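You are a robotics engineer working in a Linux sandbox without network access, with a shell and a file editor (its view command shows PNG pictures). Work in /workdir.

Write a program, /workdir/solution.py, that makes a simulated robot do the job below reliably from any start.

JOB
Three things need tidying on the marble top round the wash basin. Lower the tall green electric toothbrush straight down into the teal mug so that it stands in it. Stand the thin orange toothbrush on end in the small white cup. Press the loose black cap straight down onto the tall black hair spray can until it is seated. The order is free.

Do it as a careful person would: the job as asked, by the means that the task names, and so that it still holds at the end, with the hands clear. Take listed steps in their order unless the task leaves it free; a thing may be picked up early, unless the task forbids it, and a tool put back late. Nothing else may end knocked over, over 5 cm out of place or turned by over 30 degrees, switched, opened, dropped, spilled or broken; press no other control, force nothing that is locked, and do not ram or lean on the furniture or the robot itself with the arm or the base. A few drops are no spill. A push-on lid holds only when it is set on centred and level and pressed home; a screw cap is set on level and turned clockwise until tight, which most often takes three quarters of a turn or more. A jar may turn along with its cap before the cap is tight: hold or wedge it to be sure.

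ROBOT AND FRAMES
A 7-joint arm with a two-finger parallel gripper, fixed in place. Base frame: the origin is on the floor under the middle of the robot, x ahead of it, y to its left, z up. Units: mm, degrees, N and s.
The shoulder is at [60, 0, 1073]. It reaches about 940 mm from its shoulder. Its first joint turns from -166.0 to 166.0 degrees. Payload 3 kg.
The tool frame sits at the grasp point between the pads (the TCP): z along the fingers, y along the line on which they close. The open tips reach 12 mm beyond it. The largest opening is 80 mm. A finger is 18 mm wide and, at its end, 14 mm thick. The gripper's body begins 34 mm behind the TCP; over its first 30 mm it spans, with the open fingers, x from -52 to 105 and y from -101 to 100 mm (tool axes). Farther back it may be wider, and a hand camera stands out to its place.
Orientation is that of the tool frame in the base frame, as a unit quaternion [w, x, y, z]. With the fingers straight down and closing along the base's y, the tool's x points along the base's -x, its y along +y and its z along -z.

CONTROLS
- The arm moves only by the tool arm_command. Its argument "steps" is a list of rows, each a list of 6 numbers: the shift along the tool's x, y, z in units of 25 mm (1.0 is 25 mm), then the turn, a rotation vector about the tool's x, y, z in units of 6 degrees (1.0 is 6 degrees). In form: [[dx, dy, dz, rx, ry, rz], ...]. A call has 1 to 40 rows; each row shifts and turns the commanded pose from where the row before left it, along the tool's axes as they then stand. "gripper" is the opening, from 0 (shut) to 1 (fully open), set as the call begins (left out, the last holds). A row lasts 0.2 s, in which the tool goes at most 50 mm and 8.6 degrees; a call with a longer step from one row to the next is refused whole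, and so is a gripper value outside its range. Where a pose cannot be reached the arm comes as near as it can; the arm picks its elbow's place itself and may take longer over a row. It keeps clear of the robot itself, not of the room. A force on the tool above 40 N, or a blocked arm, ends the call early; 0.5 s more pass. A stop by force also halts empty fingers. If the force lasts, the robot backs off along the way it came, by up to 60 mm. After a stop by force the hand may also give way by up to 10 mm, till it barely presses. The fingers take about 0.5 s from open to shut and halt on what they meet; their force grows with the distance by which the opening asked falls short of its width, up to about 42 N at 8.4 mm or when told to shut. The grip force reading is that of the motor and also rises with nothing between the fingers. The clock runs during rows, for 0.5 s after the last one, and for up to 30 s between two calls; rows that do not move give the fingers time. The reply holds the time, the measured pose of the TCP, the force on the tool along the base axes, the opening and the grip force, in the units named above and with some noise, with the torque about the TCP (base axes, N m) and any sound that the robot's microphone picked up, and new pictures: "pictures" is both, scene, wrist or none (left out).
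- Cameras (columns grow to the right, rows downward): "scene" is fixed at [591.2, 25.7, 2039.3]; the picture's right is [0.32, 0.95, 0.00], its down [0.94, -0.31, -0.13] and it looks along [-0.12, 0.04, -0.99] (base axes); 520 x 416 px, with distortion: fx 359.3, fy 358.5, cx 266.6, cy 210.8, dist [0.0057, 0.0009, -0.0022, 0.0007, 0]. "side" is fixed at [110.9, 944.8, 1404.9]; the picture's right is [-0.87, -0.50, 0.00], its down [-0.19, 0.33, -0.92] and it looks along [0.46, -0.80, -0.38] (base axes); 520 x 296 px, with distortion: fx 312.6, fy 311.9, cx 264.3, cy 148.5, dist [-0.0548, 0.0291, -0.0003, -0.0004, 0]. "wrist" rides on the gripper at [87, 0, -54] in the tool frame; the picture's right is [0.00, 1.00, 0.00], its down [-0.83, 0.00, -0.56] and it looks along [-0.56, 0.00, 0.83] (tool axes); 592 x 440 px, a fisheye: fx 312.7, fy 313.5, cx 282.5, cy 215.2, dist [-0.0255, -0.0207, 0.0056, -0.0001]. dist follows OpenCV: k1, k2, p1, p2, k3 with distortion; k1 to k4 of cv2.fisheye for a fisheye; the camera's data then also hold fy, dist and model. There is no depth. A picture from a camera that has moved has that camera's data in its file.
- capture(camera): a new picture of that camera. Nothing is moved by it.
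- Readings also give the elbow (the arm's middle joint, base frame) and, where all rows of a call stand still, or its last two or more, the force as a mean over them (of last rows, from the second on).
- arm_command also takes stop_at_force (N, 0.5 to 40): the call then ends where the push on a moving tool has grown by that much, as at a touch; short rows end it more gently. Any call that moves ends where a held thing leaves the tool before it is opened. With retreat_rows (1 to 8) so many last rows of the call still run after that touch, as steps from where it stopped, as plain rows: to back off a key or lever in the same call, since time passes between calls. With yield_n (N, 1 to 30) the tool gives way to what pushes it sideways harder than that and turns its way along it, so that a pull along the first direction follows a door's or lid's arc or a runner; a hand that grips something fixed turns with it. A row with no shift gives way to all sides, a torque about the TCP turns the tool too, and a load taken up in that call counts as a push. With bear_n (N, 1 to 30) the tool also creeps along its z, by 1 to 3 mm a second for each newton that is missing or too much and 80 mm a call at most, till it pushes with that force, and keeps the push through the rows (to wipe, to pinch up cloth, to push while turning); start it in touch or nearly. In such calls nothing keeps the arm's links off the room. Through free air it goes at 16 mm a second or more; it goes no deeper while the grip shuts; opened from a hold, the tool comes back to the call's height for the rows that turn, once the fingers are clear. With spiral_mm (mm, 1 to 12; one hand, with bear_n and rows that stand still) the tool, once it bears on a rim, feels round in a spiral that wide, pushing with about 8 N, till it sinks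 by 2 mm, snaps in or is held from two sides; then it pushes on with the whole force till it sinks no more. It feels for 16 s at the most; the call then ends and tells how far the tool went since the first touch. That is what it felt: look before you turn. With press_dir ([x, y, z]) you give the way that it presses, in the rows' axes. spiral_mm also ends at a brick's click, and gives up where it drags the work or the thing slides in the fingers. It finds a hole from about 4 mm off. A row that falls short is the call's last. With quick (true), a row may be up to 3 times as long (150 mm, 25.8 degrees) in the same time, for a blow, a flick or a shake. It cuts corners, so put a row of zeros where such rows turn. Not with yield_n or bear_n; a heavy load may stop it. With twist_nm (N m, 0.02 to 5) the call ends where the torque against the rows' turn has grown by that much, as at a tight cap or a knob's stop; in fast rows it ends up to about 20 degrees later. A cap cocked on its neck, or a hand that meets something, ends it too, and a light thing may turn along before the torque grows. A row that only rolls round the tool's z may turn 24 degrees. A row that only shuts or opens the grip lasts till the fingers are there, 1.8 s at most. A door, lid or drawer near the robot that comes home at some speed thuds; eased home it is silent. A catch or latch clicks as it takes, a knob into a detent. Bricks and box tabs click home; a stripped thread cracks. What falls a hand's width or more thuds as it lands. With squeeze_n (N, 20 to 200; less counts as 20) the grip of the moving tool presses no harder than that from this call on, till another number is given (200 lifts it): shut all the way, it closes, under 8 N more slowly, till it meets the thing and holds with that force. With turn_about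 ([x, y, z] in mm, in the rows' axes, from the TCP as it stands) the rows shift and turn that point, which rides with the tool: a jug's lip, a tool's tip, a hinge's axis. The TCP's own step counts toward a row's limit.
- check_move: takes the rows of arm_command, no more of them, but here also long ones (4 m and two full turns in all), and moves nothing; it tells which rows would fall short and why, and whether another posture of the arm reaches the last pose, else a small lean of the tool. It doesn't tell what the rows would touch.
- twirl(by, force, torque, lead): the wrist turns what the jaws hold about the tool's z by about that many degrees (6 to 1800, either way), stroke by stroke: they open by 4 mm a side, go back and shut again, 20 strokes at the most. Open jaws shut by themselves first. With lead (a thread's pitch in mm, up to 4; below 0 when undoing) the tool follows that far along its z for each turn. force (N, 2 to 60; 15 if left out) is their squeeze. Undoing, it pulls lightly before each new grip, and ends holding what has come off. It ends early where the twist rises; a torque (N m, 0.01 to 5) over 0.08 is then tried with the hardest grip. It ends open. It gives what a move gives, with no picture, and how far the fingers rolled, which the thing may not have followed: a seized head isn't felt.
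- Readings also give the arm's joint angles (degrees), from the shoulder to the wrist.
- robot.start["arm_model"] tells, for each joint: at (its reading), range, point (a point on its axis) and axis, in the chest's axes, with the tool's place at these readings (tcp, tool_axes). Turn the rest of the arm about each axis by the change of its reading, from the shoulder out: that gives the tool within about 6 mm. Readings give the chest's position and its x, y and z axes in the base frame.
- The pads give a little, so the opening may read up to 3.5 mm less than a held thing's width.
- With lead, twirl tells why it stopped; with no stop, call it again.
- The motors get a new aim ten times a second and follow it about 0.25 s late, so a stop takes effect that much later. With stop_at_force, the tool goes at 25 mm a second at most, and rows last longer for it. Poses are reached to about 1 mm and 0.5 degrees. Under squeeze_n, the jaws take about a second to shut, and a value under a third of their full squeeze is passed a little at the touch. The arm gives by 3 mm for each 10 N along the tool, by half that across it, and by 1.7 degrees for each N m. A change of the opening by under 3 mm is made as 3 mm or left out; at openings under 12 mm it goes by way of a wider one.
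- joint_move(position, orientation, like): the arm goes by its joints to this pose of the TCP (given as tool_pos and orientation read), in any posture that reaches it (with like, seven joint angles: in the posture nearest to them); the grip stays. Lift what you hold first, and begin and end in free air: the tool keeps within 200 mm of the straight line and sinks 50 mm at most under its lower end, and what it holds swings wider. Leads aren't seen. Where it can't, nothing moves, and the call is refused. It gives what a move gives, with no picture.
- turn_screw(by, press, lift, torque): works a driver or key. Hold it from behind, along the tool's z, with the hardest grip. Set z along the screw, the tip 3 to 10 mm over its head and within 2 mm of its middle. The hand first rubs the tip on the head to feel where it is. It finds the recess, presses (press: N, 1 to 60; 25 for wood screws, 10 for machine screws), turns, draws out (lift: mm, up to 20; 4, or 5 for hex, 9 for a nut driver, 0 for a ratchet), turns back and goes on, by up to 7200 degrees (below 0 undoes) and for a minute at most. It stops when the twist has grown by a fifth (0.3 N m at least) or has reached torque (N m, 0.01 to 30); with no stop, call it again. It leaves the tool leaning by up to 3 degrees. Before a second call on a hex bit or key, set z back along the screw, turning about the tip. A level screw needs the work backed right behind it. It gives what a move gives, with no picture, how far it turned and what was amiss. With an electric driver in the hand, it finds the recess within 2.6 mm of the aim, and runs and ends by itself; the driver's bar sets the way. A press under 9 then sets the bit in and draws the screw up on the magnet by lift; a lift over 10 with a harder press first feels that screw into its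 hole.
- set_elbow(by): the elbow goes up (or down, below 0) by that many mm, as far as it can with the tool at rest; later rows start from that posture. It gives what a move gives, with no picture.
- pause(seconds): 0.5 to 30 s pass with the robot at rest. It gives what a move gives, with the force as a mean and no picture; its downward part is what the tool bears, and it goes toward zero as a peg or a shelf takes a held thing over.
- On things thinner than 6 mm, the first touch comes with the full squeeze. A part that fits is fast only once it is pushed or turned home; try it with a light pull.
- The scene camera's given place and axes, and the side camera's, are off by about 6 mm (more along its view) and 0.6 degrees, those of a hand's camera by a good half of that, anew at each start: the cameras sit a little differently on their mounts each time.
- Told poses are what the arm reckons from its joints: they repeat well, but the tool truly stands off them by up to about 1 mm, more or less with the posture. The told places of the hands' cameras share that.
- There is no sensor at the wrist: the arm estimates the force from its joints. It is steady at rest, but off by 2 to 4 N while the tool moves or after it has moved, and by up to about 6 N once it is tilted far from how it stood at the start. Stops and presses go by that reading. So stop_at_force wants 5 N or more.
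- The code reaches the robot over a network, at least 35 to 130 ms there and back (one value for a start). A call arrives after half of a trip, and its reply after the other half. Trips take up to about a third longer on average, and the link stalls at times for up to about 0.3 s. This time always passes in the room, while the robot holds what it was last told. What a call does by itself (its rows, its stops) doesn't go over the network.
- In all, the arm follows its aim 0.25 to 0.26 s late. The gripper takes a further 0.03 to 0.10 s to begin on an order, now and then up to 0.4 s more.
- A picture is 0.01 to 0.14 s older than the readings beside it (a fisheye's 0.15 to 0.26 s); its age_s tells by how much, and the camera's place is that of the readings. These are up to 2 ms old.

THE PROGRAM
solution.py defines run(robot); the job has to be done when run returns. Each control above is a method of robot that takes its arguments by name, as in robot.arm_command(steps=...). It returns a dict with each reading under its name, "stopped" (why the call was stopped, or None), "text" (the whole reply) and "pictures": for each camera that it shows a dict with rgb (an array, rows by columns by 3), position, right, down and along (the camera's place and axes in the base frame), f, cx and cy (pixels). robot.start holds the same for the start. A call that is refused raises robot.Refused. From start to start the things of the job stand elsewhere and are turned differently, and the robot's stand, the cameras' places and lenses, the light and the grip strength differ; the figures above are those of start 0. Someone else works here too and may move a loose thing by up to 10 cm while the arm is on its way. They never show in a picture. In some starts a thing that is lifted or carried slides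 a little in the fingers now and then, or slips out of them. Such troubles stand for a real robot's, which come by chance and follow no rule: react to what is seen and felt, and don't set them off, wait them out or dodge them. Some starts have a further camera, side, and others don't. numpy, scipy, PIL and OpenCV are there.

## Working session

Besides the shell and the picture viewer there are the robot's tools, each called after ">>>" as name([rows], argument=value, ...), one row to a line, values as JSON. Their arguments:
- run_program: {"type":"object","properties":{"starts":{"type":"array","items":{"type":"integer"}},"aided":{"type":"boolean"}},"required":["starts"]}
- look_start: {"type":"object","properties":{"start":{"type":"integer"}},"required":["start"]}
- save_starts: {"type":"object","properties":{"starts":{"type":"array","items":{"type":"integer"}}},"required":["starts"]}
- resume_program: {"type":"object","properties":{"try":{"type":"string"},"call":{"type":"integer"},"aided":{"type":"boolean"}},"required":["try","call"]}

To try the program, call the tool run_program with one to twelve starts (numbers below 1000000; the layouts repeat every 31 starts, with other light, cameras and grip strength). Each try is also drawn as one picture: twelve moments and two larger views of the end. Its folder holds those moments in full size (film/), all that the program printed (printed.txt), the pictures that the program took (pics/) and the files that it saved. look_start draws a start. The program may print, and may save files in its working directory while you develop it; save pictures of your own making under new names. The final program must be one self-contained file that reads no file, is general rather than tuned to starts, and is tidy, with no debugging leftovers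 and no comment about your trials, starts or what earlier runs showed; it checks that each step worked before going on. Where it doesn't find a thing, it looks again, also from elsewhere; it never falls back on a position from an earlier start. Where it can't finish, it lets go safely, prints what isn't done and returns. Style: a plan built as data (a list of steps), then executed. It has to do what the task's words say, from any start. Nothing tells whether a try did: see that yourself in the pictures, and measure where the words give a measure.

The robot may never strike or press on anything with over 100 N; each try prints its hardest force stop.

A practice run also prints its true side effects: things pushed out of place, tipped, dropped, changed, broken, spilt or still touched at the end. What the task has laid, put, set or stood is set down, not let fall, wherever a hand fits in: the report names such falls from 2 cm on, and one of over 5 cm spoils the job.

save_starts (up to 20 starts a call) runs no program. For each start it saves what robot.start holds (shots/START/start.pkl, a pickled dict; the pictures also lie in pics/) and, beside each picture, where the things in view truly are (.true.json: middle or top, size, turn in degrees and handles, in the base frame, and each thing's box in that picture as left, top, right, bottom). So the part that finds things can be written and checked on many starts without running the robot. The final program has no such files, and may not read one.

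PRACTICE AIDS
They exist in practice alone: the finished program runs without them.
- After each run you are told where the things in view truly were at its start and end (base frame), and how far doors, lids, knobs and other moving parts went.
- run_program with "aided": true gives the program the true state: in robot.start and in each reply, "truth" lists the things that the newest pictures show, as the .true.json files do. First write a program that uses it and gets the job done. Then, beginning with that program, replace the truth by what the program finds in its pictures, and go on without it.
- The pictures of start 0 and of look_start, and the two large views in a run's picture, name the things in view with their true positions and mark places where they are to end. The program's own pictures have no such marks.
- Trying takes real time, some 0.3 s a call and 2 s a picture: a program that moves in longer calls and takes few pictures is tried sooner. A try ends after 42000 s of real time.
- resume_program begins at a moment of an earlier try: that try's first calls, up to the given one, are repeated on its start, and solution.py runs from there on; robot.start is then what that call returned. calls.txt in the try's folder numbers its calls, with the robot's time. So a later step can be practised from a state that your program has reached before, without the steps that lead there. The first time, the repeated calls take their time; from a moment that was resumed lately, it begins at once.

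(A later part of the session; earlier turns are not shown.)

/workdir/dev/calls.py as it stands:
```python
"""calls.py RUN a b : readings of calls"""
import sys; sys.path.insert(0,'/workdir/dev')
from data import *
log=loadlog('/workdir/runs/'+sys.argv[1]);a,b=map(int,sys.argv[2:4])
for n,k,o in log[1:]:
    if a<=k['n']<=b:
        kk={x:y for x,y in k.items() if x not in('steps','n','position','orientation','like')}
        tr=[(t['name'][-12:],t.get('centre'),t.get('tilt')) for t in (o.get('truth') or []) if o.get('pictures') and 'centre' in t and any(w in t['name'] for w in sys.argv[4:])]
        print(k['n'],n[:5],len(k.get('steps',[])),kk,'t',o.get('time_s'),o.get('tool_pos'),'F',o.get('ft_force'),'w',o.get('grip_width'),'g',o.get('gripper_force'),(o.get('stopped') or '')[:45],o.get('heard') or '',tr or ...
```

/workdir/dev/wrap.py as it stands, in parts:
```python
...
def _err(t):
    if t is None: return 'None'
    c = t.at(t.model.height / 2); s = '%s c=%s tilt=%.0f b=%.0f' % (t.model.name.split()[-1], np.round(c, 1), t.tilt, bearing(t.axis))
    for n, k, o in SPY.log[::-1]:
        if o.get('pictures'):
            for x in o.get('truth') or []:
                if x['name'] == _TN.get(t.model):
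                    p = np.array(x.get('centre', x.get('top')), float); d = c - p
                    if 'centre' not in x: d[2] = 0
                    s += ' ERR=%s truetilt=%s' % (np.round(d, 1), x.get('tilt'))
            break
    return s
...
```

>>> run_program(starts=[45,46,47,48,49,50], aided=true)

```text
start 45: the program ran to its end; ended at 164 s after 85 calls; force stops 0; side effects: none; picture: runs/026_start45/film.png
truly, at the start (base frame, mm): electric toothbrush middle [444.0, 550.0, 989.0], turned -92.0 degrees; tooth mug top [680.0, 582.0, 884.0], turned 180.0 degrees; toothbrush middle [640.0, 478.0, 889.0], turned -166.0 degrees; rinsing cup top [580.0, 587.0, 884.0], turned -180.0 degrees; hair spray can middle [646.0, -160.0, 979.0], turned 84.0 degrees; electric toothbrush button middle [428.0, 551.0, 980.0], slid to -0.0 (shut 0.0, open 2.0)
truly, at the end (base frame, mm): electric toothbrush middle [680.0, 584.0, 993.0], turned -94.0 degrees; tooth mug top [680.0, 582.0, 884.0], turned -180.0 degrees; toothbrush middle [640.0, 478.0, 889.0], turned -166.0 degrees; rinsing cup top [580.0, 587.0, 884.0], turned -180.0 degrees; hair spray can middle [646.0, -160.0, 979.0], turned 84.0 degrees; basin tap lever middle [666.0, 145.0, 957.0], turned to -0.0 degrees (shut 0.0, open 28.0); electric toothbrush button middle [664.0, 585.0, 984.0], slid to -0.0 (shut 0.0, open 2.0); rinsing cup middle [580.0, 587.0, 915.0], turned -180.0 degrees; tooth mug middle [680.0, 582.0, 928.0], turned -180.0 degrees; soap dispenser pump middle [739.0, 0.0, 1057.0], slid to -0.0 (shut 0.0, open 14.0)
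truly, parts that move: electric toothbrush button slides from 0 (shut) to 2 (open) mm: -0 at the start, -0 to -0 on the way, -0 at the end; shower gel flip cap turns from 0 (shut) to 130 (open) degrees: -0 at the start, -0 to -0 on the way, -0 at the end; soap dispenser pump slides from 0 (shut) to 14 (open) mm: -0 at the start, -0 to -0 on the way, -0 at the end; shampoo flip cap turns from 0 (shut) to 130 (open) degrees: -0 at the start, -0 to -0 on the way, -0 at the end; basin tap lever turns from 0 (shut) to 28 (open) degrees: -0 at the start, -0 to -0 on the way, -0 at the end; shower wall-side door turns from 0 (shut) to 36 (open) degrees: 31 at the start, 31 to 31 on the way, 31 at the end; extractor fan switch turns from -7 (shut) to 7 (open) degrees: -7 at the start, -7 to -7 on the way, -7 at the end; water heater switch turns from -7 (shut) to 7 (open) degrees: -7 at the start, -7 to -7 on the way, -7 at the end
[#32] FORCED DROP at [-30. 391. 217.]
[#36] stand the electric toothbrush in the mug: the electric toothbrush slipped out of the fingers
[#85] done: stand the electric toothbrush in the mug
cpu 20 s

start 46: the program ran to its end; ended at 187 s after 94 calls; force stops 0; side effects: none; picture: runs/026_start46/film.png
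truly, at the start (base frame, mm): electric toothbrush middle [461.0, 343.0, 989.0], turned -39.0 degrees; tooth mug top [680.0, 495.0, 884.0], turned 180.0 degrees; toothbrush middle [679.0, 370.0, 889.0], turned 12.0 degrees; rinsing cup top [580.0, 500.0, 884.0], turned -180.0 degrees; hair spray can middle [750.0, -235.0, 979.0], turned -135.0 degrees; rinsing cup middle [580.0, 500.0, 915.0], turned -180.0 degrees
truly, at the end (base frame, mm): electric toothbrush middle [679.0, 496.0, 993.0], turned -130.0 degrees; tooth mug top [680.0, 495.0, 884.0], turned -180.0 degrees; toothbrush middle [679.0, 370.0, 889.0], turned 12.0 degrees; rinsing cup top [580.0, 500.0, 884.0], turned -180.0 degrees; hair spray can middle [750.0, -235.0, 979.0], turned -135.0 degrees; basin tap lever middle [666.0, 45.0, 957.0], turned to -0.0 degrees (shut 0.0, open 28.0); electric toothbrush button middle [666.0, 507.0, 984.0], slid to -0.0 (shut 0.0, open 2.0); rinsing cup middle [580.0, 500.0, 915.0], turned -180.0 degrees; tooth mug middle [680.0, 495.0, 928.0], turned -180.0 degrees; soap dispenser pump middle [739.0, -87.0, 1057.0], slid to -0.0 (shut 0.0, open 14.0)
truly, parts that move: shower gel flip cap turns from 0 (shut) to 130 (open) degrees: -0 at the start, -0 to -0 on the way, -0 at the end; shampoo flip cap turns from 0 (shut) to 130 (open) degrees: -0 at the start, -0 to -0 on the way, -0 at the end; soap dispenser pump slides from 0 (shut) to 14 (open) mm: -0 at the start, -0 to -0 on the way, -0 at the end; basin tap lever turns from 0 (shut) to 28 (open) degrees: -0 at the start, -0 to -0 on the way, -0 at the end; shower wall-side door turns from 0 (shut) to 36 (open) degrees: 31 at the start, 31 to 31 on the way, 31 at the end; electric toothbrush button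 slides from 0 (shut) to 2 (open) mm: -0 at the start, -0 to -0 on the way, -0 at the end; vanity first door turns from 0 (shut) to 88 (open) degrees: 0 at the start, 0 to 0 on the way, 0 at the end
[#33] FORCED DROP at [  7. 328. 254.]
[#37] stand the electric toothbrush in the mug: the electric toothbrush slipped out of the fingers
[#94] done: stand the electric toothbrush in the mug
cpu 22 s

start 47: the program ran to its end; ended at 223 s after 119 calls; force stops 0; side effects: none; picture: runs/026_start47/film.png
truly, at the start (base frame, mm): electric toothbrush middle [817.0, 136.0, 989.0], turned 116.0 degrees; tooth mug top [898.0, -42.0, 884.0], turned 135.0 degrees; toothbrush middle [812.0, -76.0, 889.0], turned 115.0 degrees; rinsing cup top [831.0, 32.0, 884.0], turned 135.0 degrees; hair spray can middle [431.0, -608.0, 979.0], turned -180.0 degrees
truly, at the end (base frame, mm): electric toothbrush middle [899.0, -44.0, 993.0], turned 45.0 degrees; tooth mug top [898.0, -42.0, 884.0], turned 135.0 degrees; toothbrush middle [812.0, -76.0, 889.0], turned 115.0 degrees; hair spray can middle [431.0, -608.0, 979.0], turned -180.0 degrees; basin tap lever middle [609.0, -333.0, 957.0], turned to -0.0 degrees (shut 0.0, open 28.0); electric toothbrush button middle [911.0, -55.0, 984.0], slid to -0.0 (shut 0.0, open 2.0); rinsing cup middle [831.0, 32.0, 915.0], turned 135.0 degrees; tooth mug middle [898.0, -42.0, 928.0], turned 135.0 degrees
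truly, parts that move: shower gel flip cap turns from 0 (shut) to 130 (open) degrees: -0 at the start, -0 to -0 on the way, -0 at the end; soap dispenser pump slides from 0 (shut) to 14 (open) mm: -0 at the start, -0 to -0 on the way, -0 at the end; shampoo flip cap turns from 0 (shut) to 130 (open) degrees: -0 at the start, -0 to -0 on the way, -0 at the end; basin tap lever turns from 0 (shut) to 28 (open) degrees: -0 at the start, -0 to -0 on the way, -0 at the end; shower wall-side door turns from 0 (shut) to 36 (open) degrees: 31 at the start, 31 to 31 on the way, 31 at the end; electric toothbrush button slides from 0 (shut) to 2 (open) mm: -0 at the start, -0 to -0 on the way, -0 at the end
[#32] FORCED DROP at [ -7. 464. 245.]
[#36] stand the electric toothbrush in the mug: the electric toothbrush slipped out of the fingers
[#61] stand the electric toothbrush in the mug: the electric toothbrush has shifted in the fingers
[#119] done: stand the electric toothbrush in the mug
cpu 23 s

start 48: the program ran to its end; ended at 231 s after 120 calls; force stops 0; side effects: none; picture: runs/026_start48/film.png
truly, at the start (base frame, mm): electric toothbrush middle [441.0, 622.0, 989.0], turned -84.0 degrees; tooth mug top [680.0, 592.0, 884.0], turned 180.0 degrees; toothbrush middle [531.0, 533.0, 889.0], turned 177.0 degrees; rinsing cup top [580.0, 597.0, 884.0], turned 180.0 degrees; hair spray can middle [683.0, -129.0, 979.0], turned -88.0 degrees
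truly, at the end (base frame, mm): electric toothbrush middle [680.0, 592.0, 993.0], turned -23.0 degrees; toothbrush middle [531.0, 533.0, 889.0], turned 177.0 degrees; rinsing cup top [580.0, 597.0, 884.0], turned 180.0 degrees; hair spray can middle [683.0, -129.0, 979.0], turned -88.0 degrees; electric toothbrush button middle [673.0, 577.0, 984.0], slid to -0.0 (shut 0.0, open 2.0); rinsing cup middle [580.0, 597.0, 915.0], turned 180.0 degrees; basin tap lever middle [666.0, 195.0, 957.0], turned to -0.0 degrees (shut 0.0, open 28.0); tooth mug middle [680.0, 592.0, 928.0], turned 180.0 degrees
truly, parts that move: shower gel flip cap turns from 0 (shut) to 130 (open) degrees: -0 at the start, -0 to -0 on the way, -0 at the end; soap dispenser pump slides from 0 (shut) to 14 (open) mm: -0 at the start, -0 to -0 on the way, -0 at the end; shampoo flip cap turns from 0 (shut) to 130 (open) degrees: -0 at the start, -0 to -0 on the way, -0 at the end; basin tap lever turns from 0 (shut) to 28 (open) degrees: -0 at the start, -0 to -0 on the way, -0 at the end; shower wall-side door turns from 0 (shut) to 36 (open) degrees: 31 at the start, 31 to 31 on the way, 31 at the end; electric toothbrush button slides from 0 (shut) to 2 (open) mm: -0 at the start, -0 to -0 on the way, -0 at the end; vanity second door turns from 0 (shut) to 88 (open) degrees: 0 at the start, 0 to 0 on the way, 0 at the end; vanity centre door turns from 0 (shut) to 88 (open) degrees: 0 at the start, 0 to 0 on the way, 0 at the end
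[#32] FORCED DROP at [ 29. 312. 278.]
[#36] stand the electric toothbrush in the mug: the electric toothbrush slipped out of the fingers
[#120] done: stand the electric toothbrush in the mug
cpu 26 s

start 49: the program ran to its end; ended at 180 s after 95 calls; force stops 0; side effects: none; picture: runs/026_start49/film.png
truly, at the start (base frame, mm): electric toothbrush middle [453.0, 577.0, 989.0], turned -61.0 degrees; tooth mug top [680.0, 583.0, 884.0], turned 180.0 degrees; toothbrush middle [462.0, 473.0, 889.0], turned 13.0 degrees; rinsing cup top [580.0, 588.0, 884.0], turned 180.0 degrees; hair spray can middle [723.0, -299.0, 979.0], turned 92.0 degrees; electric toothbrush button middle [439.0, 569.0, 980.0], slid to -0.0 (shut 0.0, open 2.0)
truly, at the end (base frame, mm): electric toothbrush middle [681.0, 586.0, 993.0], turned -142.0 degrees; tooth mug top [680.0, 583.0, 884.0], turned 180.0 degrees; toothbrush middle [462.0, 473.0, 889.0], turned 13.0 degrees; rinsing cup top [580.0, 588.0, 884.0], turned 180.0 degrees; hair spray can middle [723.0, -299.0, 979.0], turned 92.0 degrees; basin tap lever middle [666.0, 145.0, 957.0], turned to -0.0 degrees (shut 0.0, open 28.0); electric toothbrush button middle [670.0, 599.0, 984.0], slid to -0.0 (shut 0.0, open 2.0); rinsing cup middle [580.0, 588.0, 915.0], turned 180.0 degrees; tooth mug middle [680.0, 583.0, 928.0], turned 180.0 degrees; soap dispenser pump middle [739.0, 1.0, 1057.0], slid to -0.0 (shut 0.0, open 14.0)
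truly, parts that move: electric toothbrush button slides from 0 (shut) to 2 (open) mm: -0 at the start, -0 to -0 on the way, -0 at the end; basin tap lever turns from 0 (shut) to 28 (open) degrees: -0 at the start, -0 to -0 on the way, -0 at the end; shower gel flip cap turns from 0 (shut) to 130 (open) degrees: -0 at the start, -0 to -0 on the way, -0 at the end; soap dispenser pump slides from 0 (shut) to 14 (open) mm: -0 at the start, -0 to -0 on the way, -0 at the end; shampoo flip cap turns from 0 (shut) to 130 (open) degrees: -0 at the start, -0 to -0 on the way, -0 at the end; shower wall-side door turns from 0 (shut) to 36 (open) degrees: 31 at the start, 31 to 31 on the way, 31 at the end; vanity first door turns from 0 (shut) to 88 (open) degrees: 0 at the start, 0 to 0 on the way, 0 at the end
[#37] FORCED DROP at [ 26. 351. 264.]
[#41] stand the electric toothbrush in the mug: the electric toothbrush slipped out of the fingers
[#95] done: stand the electric toothbrush in the mug
cpu 22 s

start 50: the program ran to its end; ended at 364 s after 200 calls; force stops 0; side effects: none; picture: runs/026_start50/film.png
truly, at the start (base frame, mm): electric toothbrush middle [521.0, 505.0, 989.0], turned 111.0 degrees; tooth mug top [680.0, 580.0, 884.0], turned 180.0 degrees; toothbrush middle [710.0, 452.0, 889.0], turned 8.0 degrees; rinsing cup top [580.0, 585.0, 884.0], turned -180.0 degrees; hair spray can middle [750.0, -150.0, 979.0], turned -135.0 degrees; basin tap lever middle [666.0, 145.0, 957.0], turned to -0.0 degrees (shut 0.0, open 28.0)
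truly, at the end (base frame, mm): electric toothbrush middle [694.0, 598.0, 993.0], turned 92.0 degrees; tooth mug top [692.0, 595.0, 884.0], turned -171.0 degrees; toothbrush middle [710.0, 452.0, 889.0], turned 8.0 degrees; rinsing cup top [556.0, 614.0, 884.0], turned 179.0 degrees; hair spray can middle [750.0, -150.0, 979.0], turned -135.0 degrees; basin tap lever middle [666.0, 145.0, 957.0], turned to -0.0 degrees (shut 0.0, open 28.0); rinsing cup middle [556.0, 614.0, 915.0], turned 179.0 degrees; tooth mug middle [692.0, 595.0, 928.0], turned -171.0 degrees; soap dispenser pump middle [739.0, -3.0, 1057.0], slid to -0.0 (shut 0.0, open 14.0)
truly, parts that move: basin tap lever turns from 0 (shut) to 28 (open) degrees: -0 at the start, -0 to -0 on the way, -0 at the end; shower gel flip cap turns from 0 (shut) to 130 (open) degrees: -0 at the start, -0 to -0 on the way, -0 at the end; soap dispenser pump slides from 0 (shut) to 14 (open) mm: -0 at the start, -0 to -0 on the way, -0 at the end; shampoo flip cap turns from 0 (shut) to 130 (open) degrees: -0 at the start, -0 to -0 on the way, -0 at the end; shower wall-side door turns from 0 (shut) to 36 (open) degrees: 31 at the start, 31 to 31 on the way, 31 at the end; electric toothbrush button slides from 0 (shut) to 2 (open) mm: -0 at the start, -0 to 2 on the way, -0 at the end; vanity first door turns from 0 (shut) to 88 (open) degrees: 0 at the start, 0 to 0 on the way, 0 at the end; vanity second door turns from 0 (shut) to 88 (open) degrees: 0 at the start, 0 to 0 on the way, 0 at the end
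[#32] FORCED DROP at [ 37. 347. 291.]
[#36] stand the electric toothbrush in the mug: the electric toothbrush slipped out of the fingers
[#87] stand the electric toothbrush in the mug: the arm was stopped on its way (the held thing left the tool; the commanded pose is now the measured one)
[#88] stand the electric toothbrush in the mug: the electric toothbrush slipped out of the fingers
[#116] stand the electric toothbrush in the mug: the arm was stopped on its way (the held thing left the tool; the commanded pose is now the measured one)
[#117] stand the electric toothbrush in the mug: the electric toothbrush slipped out of the fingers
[#200] done: stand the electric toothbrush in the mug
cpu 36 s
```

```bash
cd /workdir && export OMP_NUM_THREADS=1 OPENBLAS_NUM_THREADS=1; python3 dev/holds.py 026; grep -vE "follow True (mug|cup)|search near" runs/026_start50/trace.txt | sed -n '/FORCED/,$p' | cut -c1-165 | sed 's/truetilt=//; s/the commanded pose is now the measured one//'; python3 dev/calls.py 026_start50 82 88 | cut -c1-140;  python3 dev/calls.py 026_start50 111 117 | cut -c1-140; python3 dev/calls.py 026_start47 57 66 | cut -c1-140; grep -E "^#6[0-3] held" runs/026_start47/trace.txt
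```

```text
026_start47 electric #58 w26 slid [-70.   4.  13.] #61 z+71 w10
026_start50 electric #80 w26 OUT #87 joint z+287..287 t+12
026_start50 electric #109 w26 OUT #116 joint z+240..260 t+11
[('electric', 17), ('electric out', 2), ('electric slid', 1)]
FORCED DROP at [ 37. 347. 291.]
#33 arm_command stop=None heard=click, thud F=[0.6, 0.0, 0.5] at [543.8, 503.4, 1183.8] w=51.0
stand the electric toothbrush in the mug: the electric toothbrush slipped out of the fingers
#47  search all score 0.98 mug c=[692.  598.4 927.5] tilt=0 b=0 ERR=[1.  2.4 0. ] None ERR=[ 1.   2.4 -0.5] truetilt=0
#47  search all score 0.90 toothbrush c=[677.8 513.9 894.5] tilt=90 b=-3 ERR=[ 2.8  3.9 -3.5] 88
#47  search all score 0.84 cup c=[580.5 587.  915. ] tilt=0 b=0 ERR=[0.5 2.  0. ] None ERR=[0.5 2.  0. ] truetilt=0
#47  search all score 0.98 toothbrush c=[710.  453.4 885. ] tilt=90 b=8 ERR=[-0.   1.4 -4. ] 0
#47 transfer electric toothbrush None
#47 restage None
#47 drag [-181.78662613    8.81036657    0.        ]
#52 follow True toothbrush c=[677.6 514.6 894.5] tilt=90 b=-2 ERR=[ 2.6  4.6 -3.5] 88 [0.88 1.  ]
#54 follow True toothbrush c=[677.7 514.9 894.5] tilt=90 b=-2 ERR=[ 2.7  4.9 -3.5] 88 [0.71 1.  ]
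#56 follow True toothbrush c=[673.6 515.4 894.5] tilt=90 b=-2 ERR=[-1.4  5.4 -3.5] 88 [0.56 1.  ]
#57 arm_command stop=stopped in row 12: the force on the tool changed by as much as was asked; the commanded pose now lies on the r heard=click F=[1.7, -0.2, 3.0] at
#71  search all score 0.88 toothbrush c=[498.8 522.2 894.5] tilt=90 b=-3 ERR=[ 0.8  3.2 -4.5] 88
#71 transfer electric toothbrush cost 6.3 w64
#75 follow True toothbrush c=[498.5 521.9 894.5] tilt=90 b=-2 ERR=[ 0.5  2.9 -4.5] 88 [0.46 1.  ]
#77 follow True toothbrush c=[498.6 518.7 894.5] tilt=90 b=-4 ERR=[ 0.6 -0.3 -4.5] 88 [0.76 0.99]
#79 follow True toothbrush c=[497.1 518.4 894.5] tilt=90 b=-4 ERR=[-0.9 -0.6 -4.5] 88 [0.53 0.59]
#83 held s=123.4 slant=89.9 w=26.3 lost=0.00/2473 toothbrush c=[497.4 518.1 964.9] tilt=90 b=-3 ERR=[-0.6  0.1 -4.1] 88
#87 joint_move stop=the held thing left the tool;  heard=thud F=[0.5, -1.6, 1.5] at [534.0, 494.3, 1181.1] w=0.0
stand the electric toothbrush in the mug: the arm was stopped on its way (the held thing left the tool; )
stand the electric toothbrush in the mug: the electric toothbrush slipped out of the fingers
#99  search all score 0.99 mug c=[691.7 598.6 927.5] tilt=0 b=0 ERR=[0.7 2.6 0. ] None ERR=[ 0.7  2.6 -0.5] truetilt=0
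#99  search all score 0.67 toothbrush c=[543.4 371.8 902. ] tilt=94 b=-94 ERR=[ 1.4  0.8 -6. ] 90
#99  search all score 0.83 cup c=[580.3 587.  915. ] tilt=0 b=0 ERR=[0.3 2.  0. ] None ERR=[0.3 2.  0. ] truetilt=0
#99  search all score 0.98 toothbrush c=[710.1 453.4 885. ] tilt=90 b=8 ERR=[ 0.1  1.4 -4. ] 0
#99 transfer electric toothbrush cost 4.7 w64
#104 follow True toothbrush c=[541.7 371.5 909.4] tilt=90 b=-95 ERR=[-0.3  0.5  1.4] 90 [0.77 1.  ]
#106 follow True toothbrush c=[541.4 371.4 910. ] tilt=89 b=-95 ERR=[-0.6  0.4  2. ] 90 [0.73 0.95]
#108 follow True toothbrush c=[541.3 371.3 909.9] tilt=90 b=-95 ERR=[-0.7  0.3  1.9] 90 [0.58 0.76]
#112 held s=121.7 slant=80.2 w=26.0 lost=0.00/4278 toothbrush c=[541.7 371.6 980.7] tilt=90 b=-96 ERR=[0.7 0.6 1.7] 90
#116 joint_move stop=the held thing left the tool;  heard=click, thud F=[1.4, -1.7, 0.6] at [546.0, 466.1, 1176.4] w=0.0
stand the electric toothbrush in the mug: the arm was stopped on its way (the held thing left the tool; )
stand the electric toothbrush in the mug: the electric toothbrush slipped out of the fingers
#128  search all score 0.98 mug c=[693.3 598.1 927.5] tilt=0 b=0 ERR=[1.3 3.1 0. ] None ERR=[ 1.3  3.1 -0.5] truetilt=0
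#128  search all score 0.89 toothbrush c=[628.8 563.7 894.5] tilt=90 b=66 ERR=[ 1.8  2.7 -0.5] 90
#128  search all score 0.85 cup c=[555.9 616.2 915. ] tilt=0 b=0 ERR=[-0.1  2.2  0. ] None ERR=[-0.1  2.2  0. ] truetilt=0
#128  search all score 0.98 toothbrush c=[709.9 453.6 885. ] tilt=90 b=8 ERR=[-0.1  1.6 -4. ] 0
#128 transfer electric toothbrush None
#128 restage (array([-137.,  268.,   18.]), array([0.7, 0.7, 0. ]))
#128 drag None
#134 follow True toothbrush c=[628.  562.6 894.5] tilt=90 b=66 ERR=[ 1.   1.6 -0.5] 90 [0.92 0.93]
#136 follow True toothbrush c=[627.9 562.3 894.5] tilt=90 b=66 ERR=[ 0.9  1.3 -0.5] 90 [0.76 0.8 ]
#138 follow True toothbrush c=[627.9 562.3 894.5] tilt=90 b=66 ERR=[ 0.9  1.3 -0.5] 90 [0.71 0.32]
#142 held s=75.4 slant=108.3 w=29.4 lost=0.00/47803 toothbrush c=[628.4 562.2 964.6] tilt=90 b=66 ERR=[ 1.4  2.2 -0.4] 90
#148 arm_command stop=stopped in row 31: the force on the tool changed by as much as was asked; the commanded pose now lies on the r heard=None F=[1.6, -2.1, 0.1] at
#160  search all score 0.90 toothbrush c=[447.  498.  894.5] tilt=90 b=45 ERR=[ 0.   2.  -0.5] 90
#160 transfer electric toothbrush cost 5.1 w64
#166 follow True toothbrush c=[446.7 497.5 894.5] tilt=90 b=45 ERR=[-0.3  1.5 -0.5] 90 [0.97 0.79]
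#168 follow True toothbrush c=[446.6 497.3 894.5] tilt=90 b=45 ERR=[-0.4  1.3 -0.5] 90 [0.95 0.74]
#170 follow True toothbrush c=[446.5 497.1 894.5] tilt=90 b=45 ERR=[-0.5  1.1 -0.5] 90 [0.81 0.69]
#174 held s=121.9 slant=75.2 w=26.3 lost=0.00/35179 toothbrush c=[445.9 497.7 964.7] tilt=90 b=45 ERR=[-0.1  0.7 -0.3] 91
#179 held s=121.9 slant=75.2 w=26.3 lost=0.00/35179 toothbrush c=[ 693.1  599.  1157.9] tilt=0 b=-0 ERR=[ 0.1 -0.  -1.1] 1
#181 held s=121.9 slant=75.2 w=26.3 lost=0.00/35179 toothbrush c=[ 693.2  597.3 1157.7] tilt=0 b=-0 ERR=[ 0.2 -0.7 -1.3] 1
#183 held s=121.9 slant=75.2 w=26.3 lost=0.00/35179 toothbrush c=[ 694.1  598.1 1093.6] tilt=0 b=-0 ERR=[ 0.1 -0.9 -1.4] 1
#186 arm_command stop=stopped in row 7: the force on the tool changed by as much as was asked; the commanded pose now lies on the ro heard=None F=[0.5, -1.7, 1.3] at
#200  search all score 0.92 mug c=[692.9 597.8 927.5] tilt=0 b=0 ERR=[0.9 2.8 0. ] None ERR=[ 0.9  2.8 -0.5] truetilt=0
#200 seated electric toothbrush 0.76 toothbrush c=[691.2 593.9 991.1] tilt=10 b=-147 ERR=[-2.8 -4.1 -1.9] 0
done: stand the electric toothbrush in the mug
82 arm_c 10 {} t 158.1 [511.7, 517.2, 964.4] F [1.3, 0.3, -2.2] w 26.3 g 23.6   
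83 arm_c 2 {'pictures': 'wrist'} t 159.1 [511.7, 517.2, 964.3] F [1.3, 0.3, -2.1] w 26.3 g 23.9   
84 joint 0 {} t 161.4 [486.5, 539.4, 1046.7] F [-0.9, -0.5, -0.6] w 26.3 g 23.9   
85 joint 0 {} t 163.3 [484.4, 549.4, 1148.3] F [-0.3, 1.0, -0.3] w 26.3 g 23.7   
86 joint 0 {} t 165.3 [508.2, 532.2, 1180.9] F [-0.3, 0.2, -1.1] w 26.3 g 24.2   
87 joint 0 {} t 167.0 [534.0, 494.3, 1181.1] F [0.5, -1.6, 1.5] w 0.0 g 18.6 the held thing left the tool; the commanded p thud 
88 arm_c 2 {'pictures': 'wrist'} t 167.9 [533.8, 494.6, 1181.2] F [0.5, -1.3, 1.3] w 0.0 g 18.6   
111 arm_c 10 {} t 207.4 [540.4, 359.0, 987.7] F [-0.3, 0.5, -2.0] w 26.0 g 24.1   
112 arm_c 2 {'pictures': 'wrist'} t 208.4 [540.5, 359.0, 987.6] F [-0.3, 0.5, -2.0] w 26.0 g 23.6   
113 joint 0 {} t 210.4 [550.1, 365.8, 1047.6] F [1.9, -0.5, -1.6] w 26.0 g 23.1   
114 joint 0 {} t 211.9 [565.1, 379.2, 1127.2] F [1.0, -0.7, -1.9] w 26.0 g 23.8   
115 joint 0 {} t 213.4 [568.8, 414.7, 1157.3] F [2.2, -2.2, -1.3] w 26.0 g 23.9   
116 joint 0 {} t 215.1 [546.0, 466.1, 1176.4] F [1.4, -1.7, 0.6] w 0.0 g 17.4 the held thing left the tool; the commanded p click, thud 
117 arm_c 2 {'pictures': 'wrist'} t 216.1 [546.1, 466.1, 1176.2] F [1.5, -1.8, 0.6] w 0.0 g 17.3   
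57 arm_c 2 {'pictures': 'wrist'} t 110.3 [821.3, 121.4, 1001.8] F [-1.0, -1.7, 0.0] w 65.1 g 0.1   
58 arm_c 5 {'gripper': 0.0, 'squeeze_n': 22} t 113.3 [821.3, 121.3, 1001.8] F [-1.1, -1.8, 0.0] w 26.4 g 21.7   
59 arm_c 2 {'pictures': 'wrist'} t 114.3 [821.3, 121.4, 1001.8] F [-1.1, -1.9, 0.0] w 26.4 g 21.5   
60 arm_c 10 {} t 116.8 [821.1, 121.8, 1072.7] F [-1.2, -2.7, 1.8] w 10.8 g 12.6 stopped in row 10: the held thing left the to  
61 arm_c 2 {'pictures': 'wrist'} t 117.8 [821.1, 121.8, 1072.7] F [-1.2, -2.3, 0.7] w 9.6 g 22.5   
62 arm_c 2 {'pictures': 'wrist'} t 118.8 [821.0, 121.8, 1072.7] F [-1.2, -2.4, 0.7] w 9.6 g 21.9   
63 arm_c 34 {'stop_at_force': 6} t 119.9 [821.1, 121.3, 1072.6] F [-1.5, -2.9, 1.9] w 9.6 g 22.0 stopped in row 3: the force on the tool cha
64 arm_c 5 {'gripper': 0.175} t 121.7 [820.7, 122.2, 1072.7] F [-1.3, -3.4, 2.5] w 13.6 g 0.0   
65 arm_c 16 {'stop_at_force': 6} t 125.4 [820.5, 121.6, 1037.3] F [0.0, -5.9, 1.1] w 13.6 g 0.1   
66 arm_c 5 {'gripper': 0.8} t 127.4 [820.5, 121.6, 1037.4] F [0.2, -5.9, 1.1] w 64.2 g 0.0   
#61 held s=121.8 slant=80.0 w=9.6 lost=0.23/3824 toothbrush c=[ 821.9  121.5 1059.9] tilt=0 b=-177 ERR=[-0.1  3.5 70.9] truetilt=2
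#62 held s=121.8 slant=80.0 w=9.6 lost=0.22/3824 toothbrush c=[ 821.8  121.5 1059.9] tilt=0 b=-177 ERR=[-0.2  3.5 70.9] truetilt=2
```

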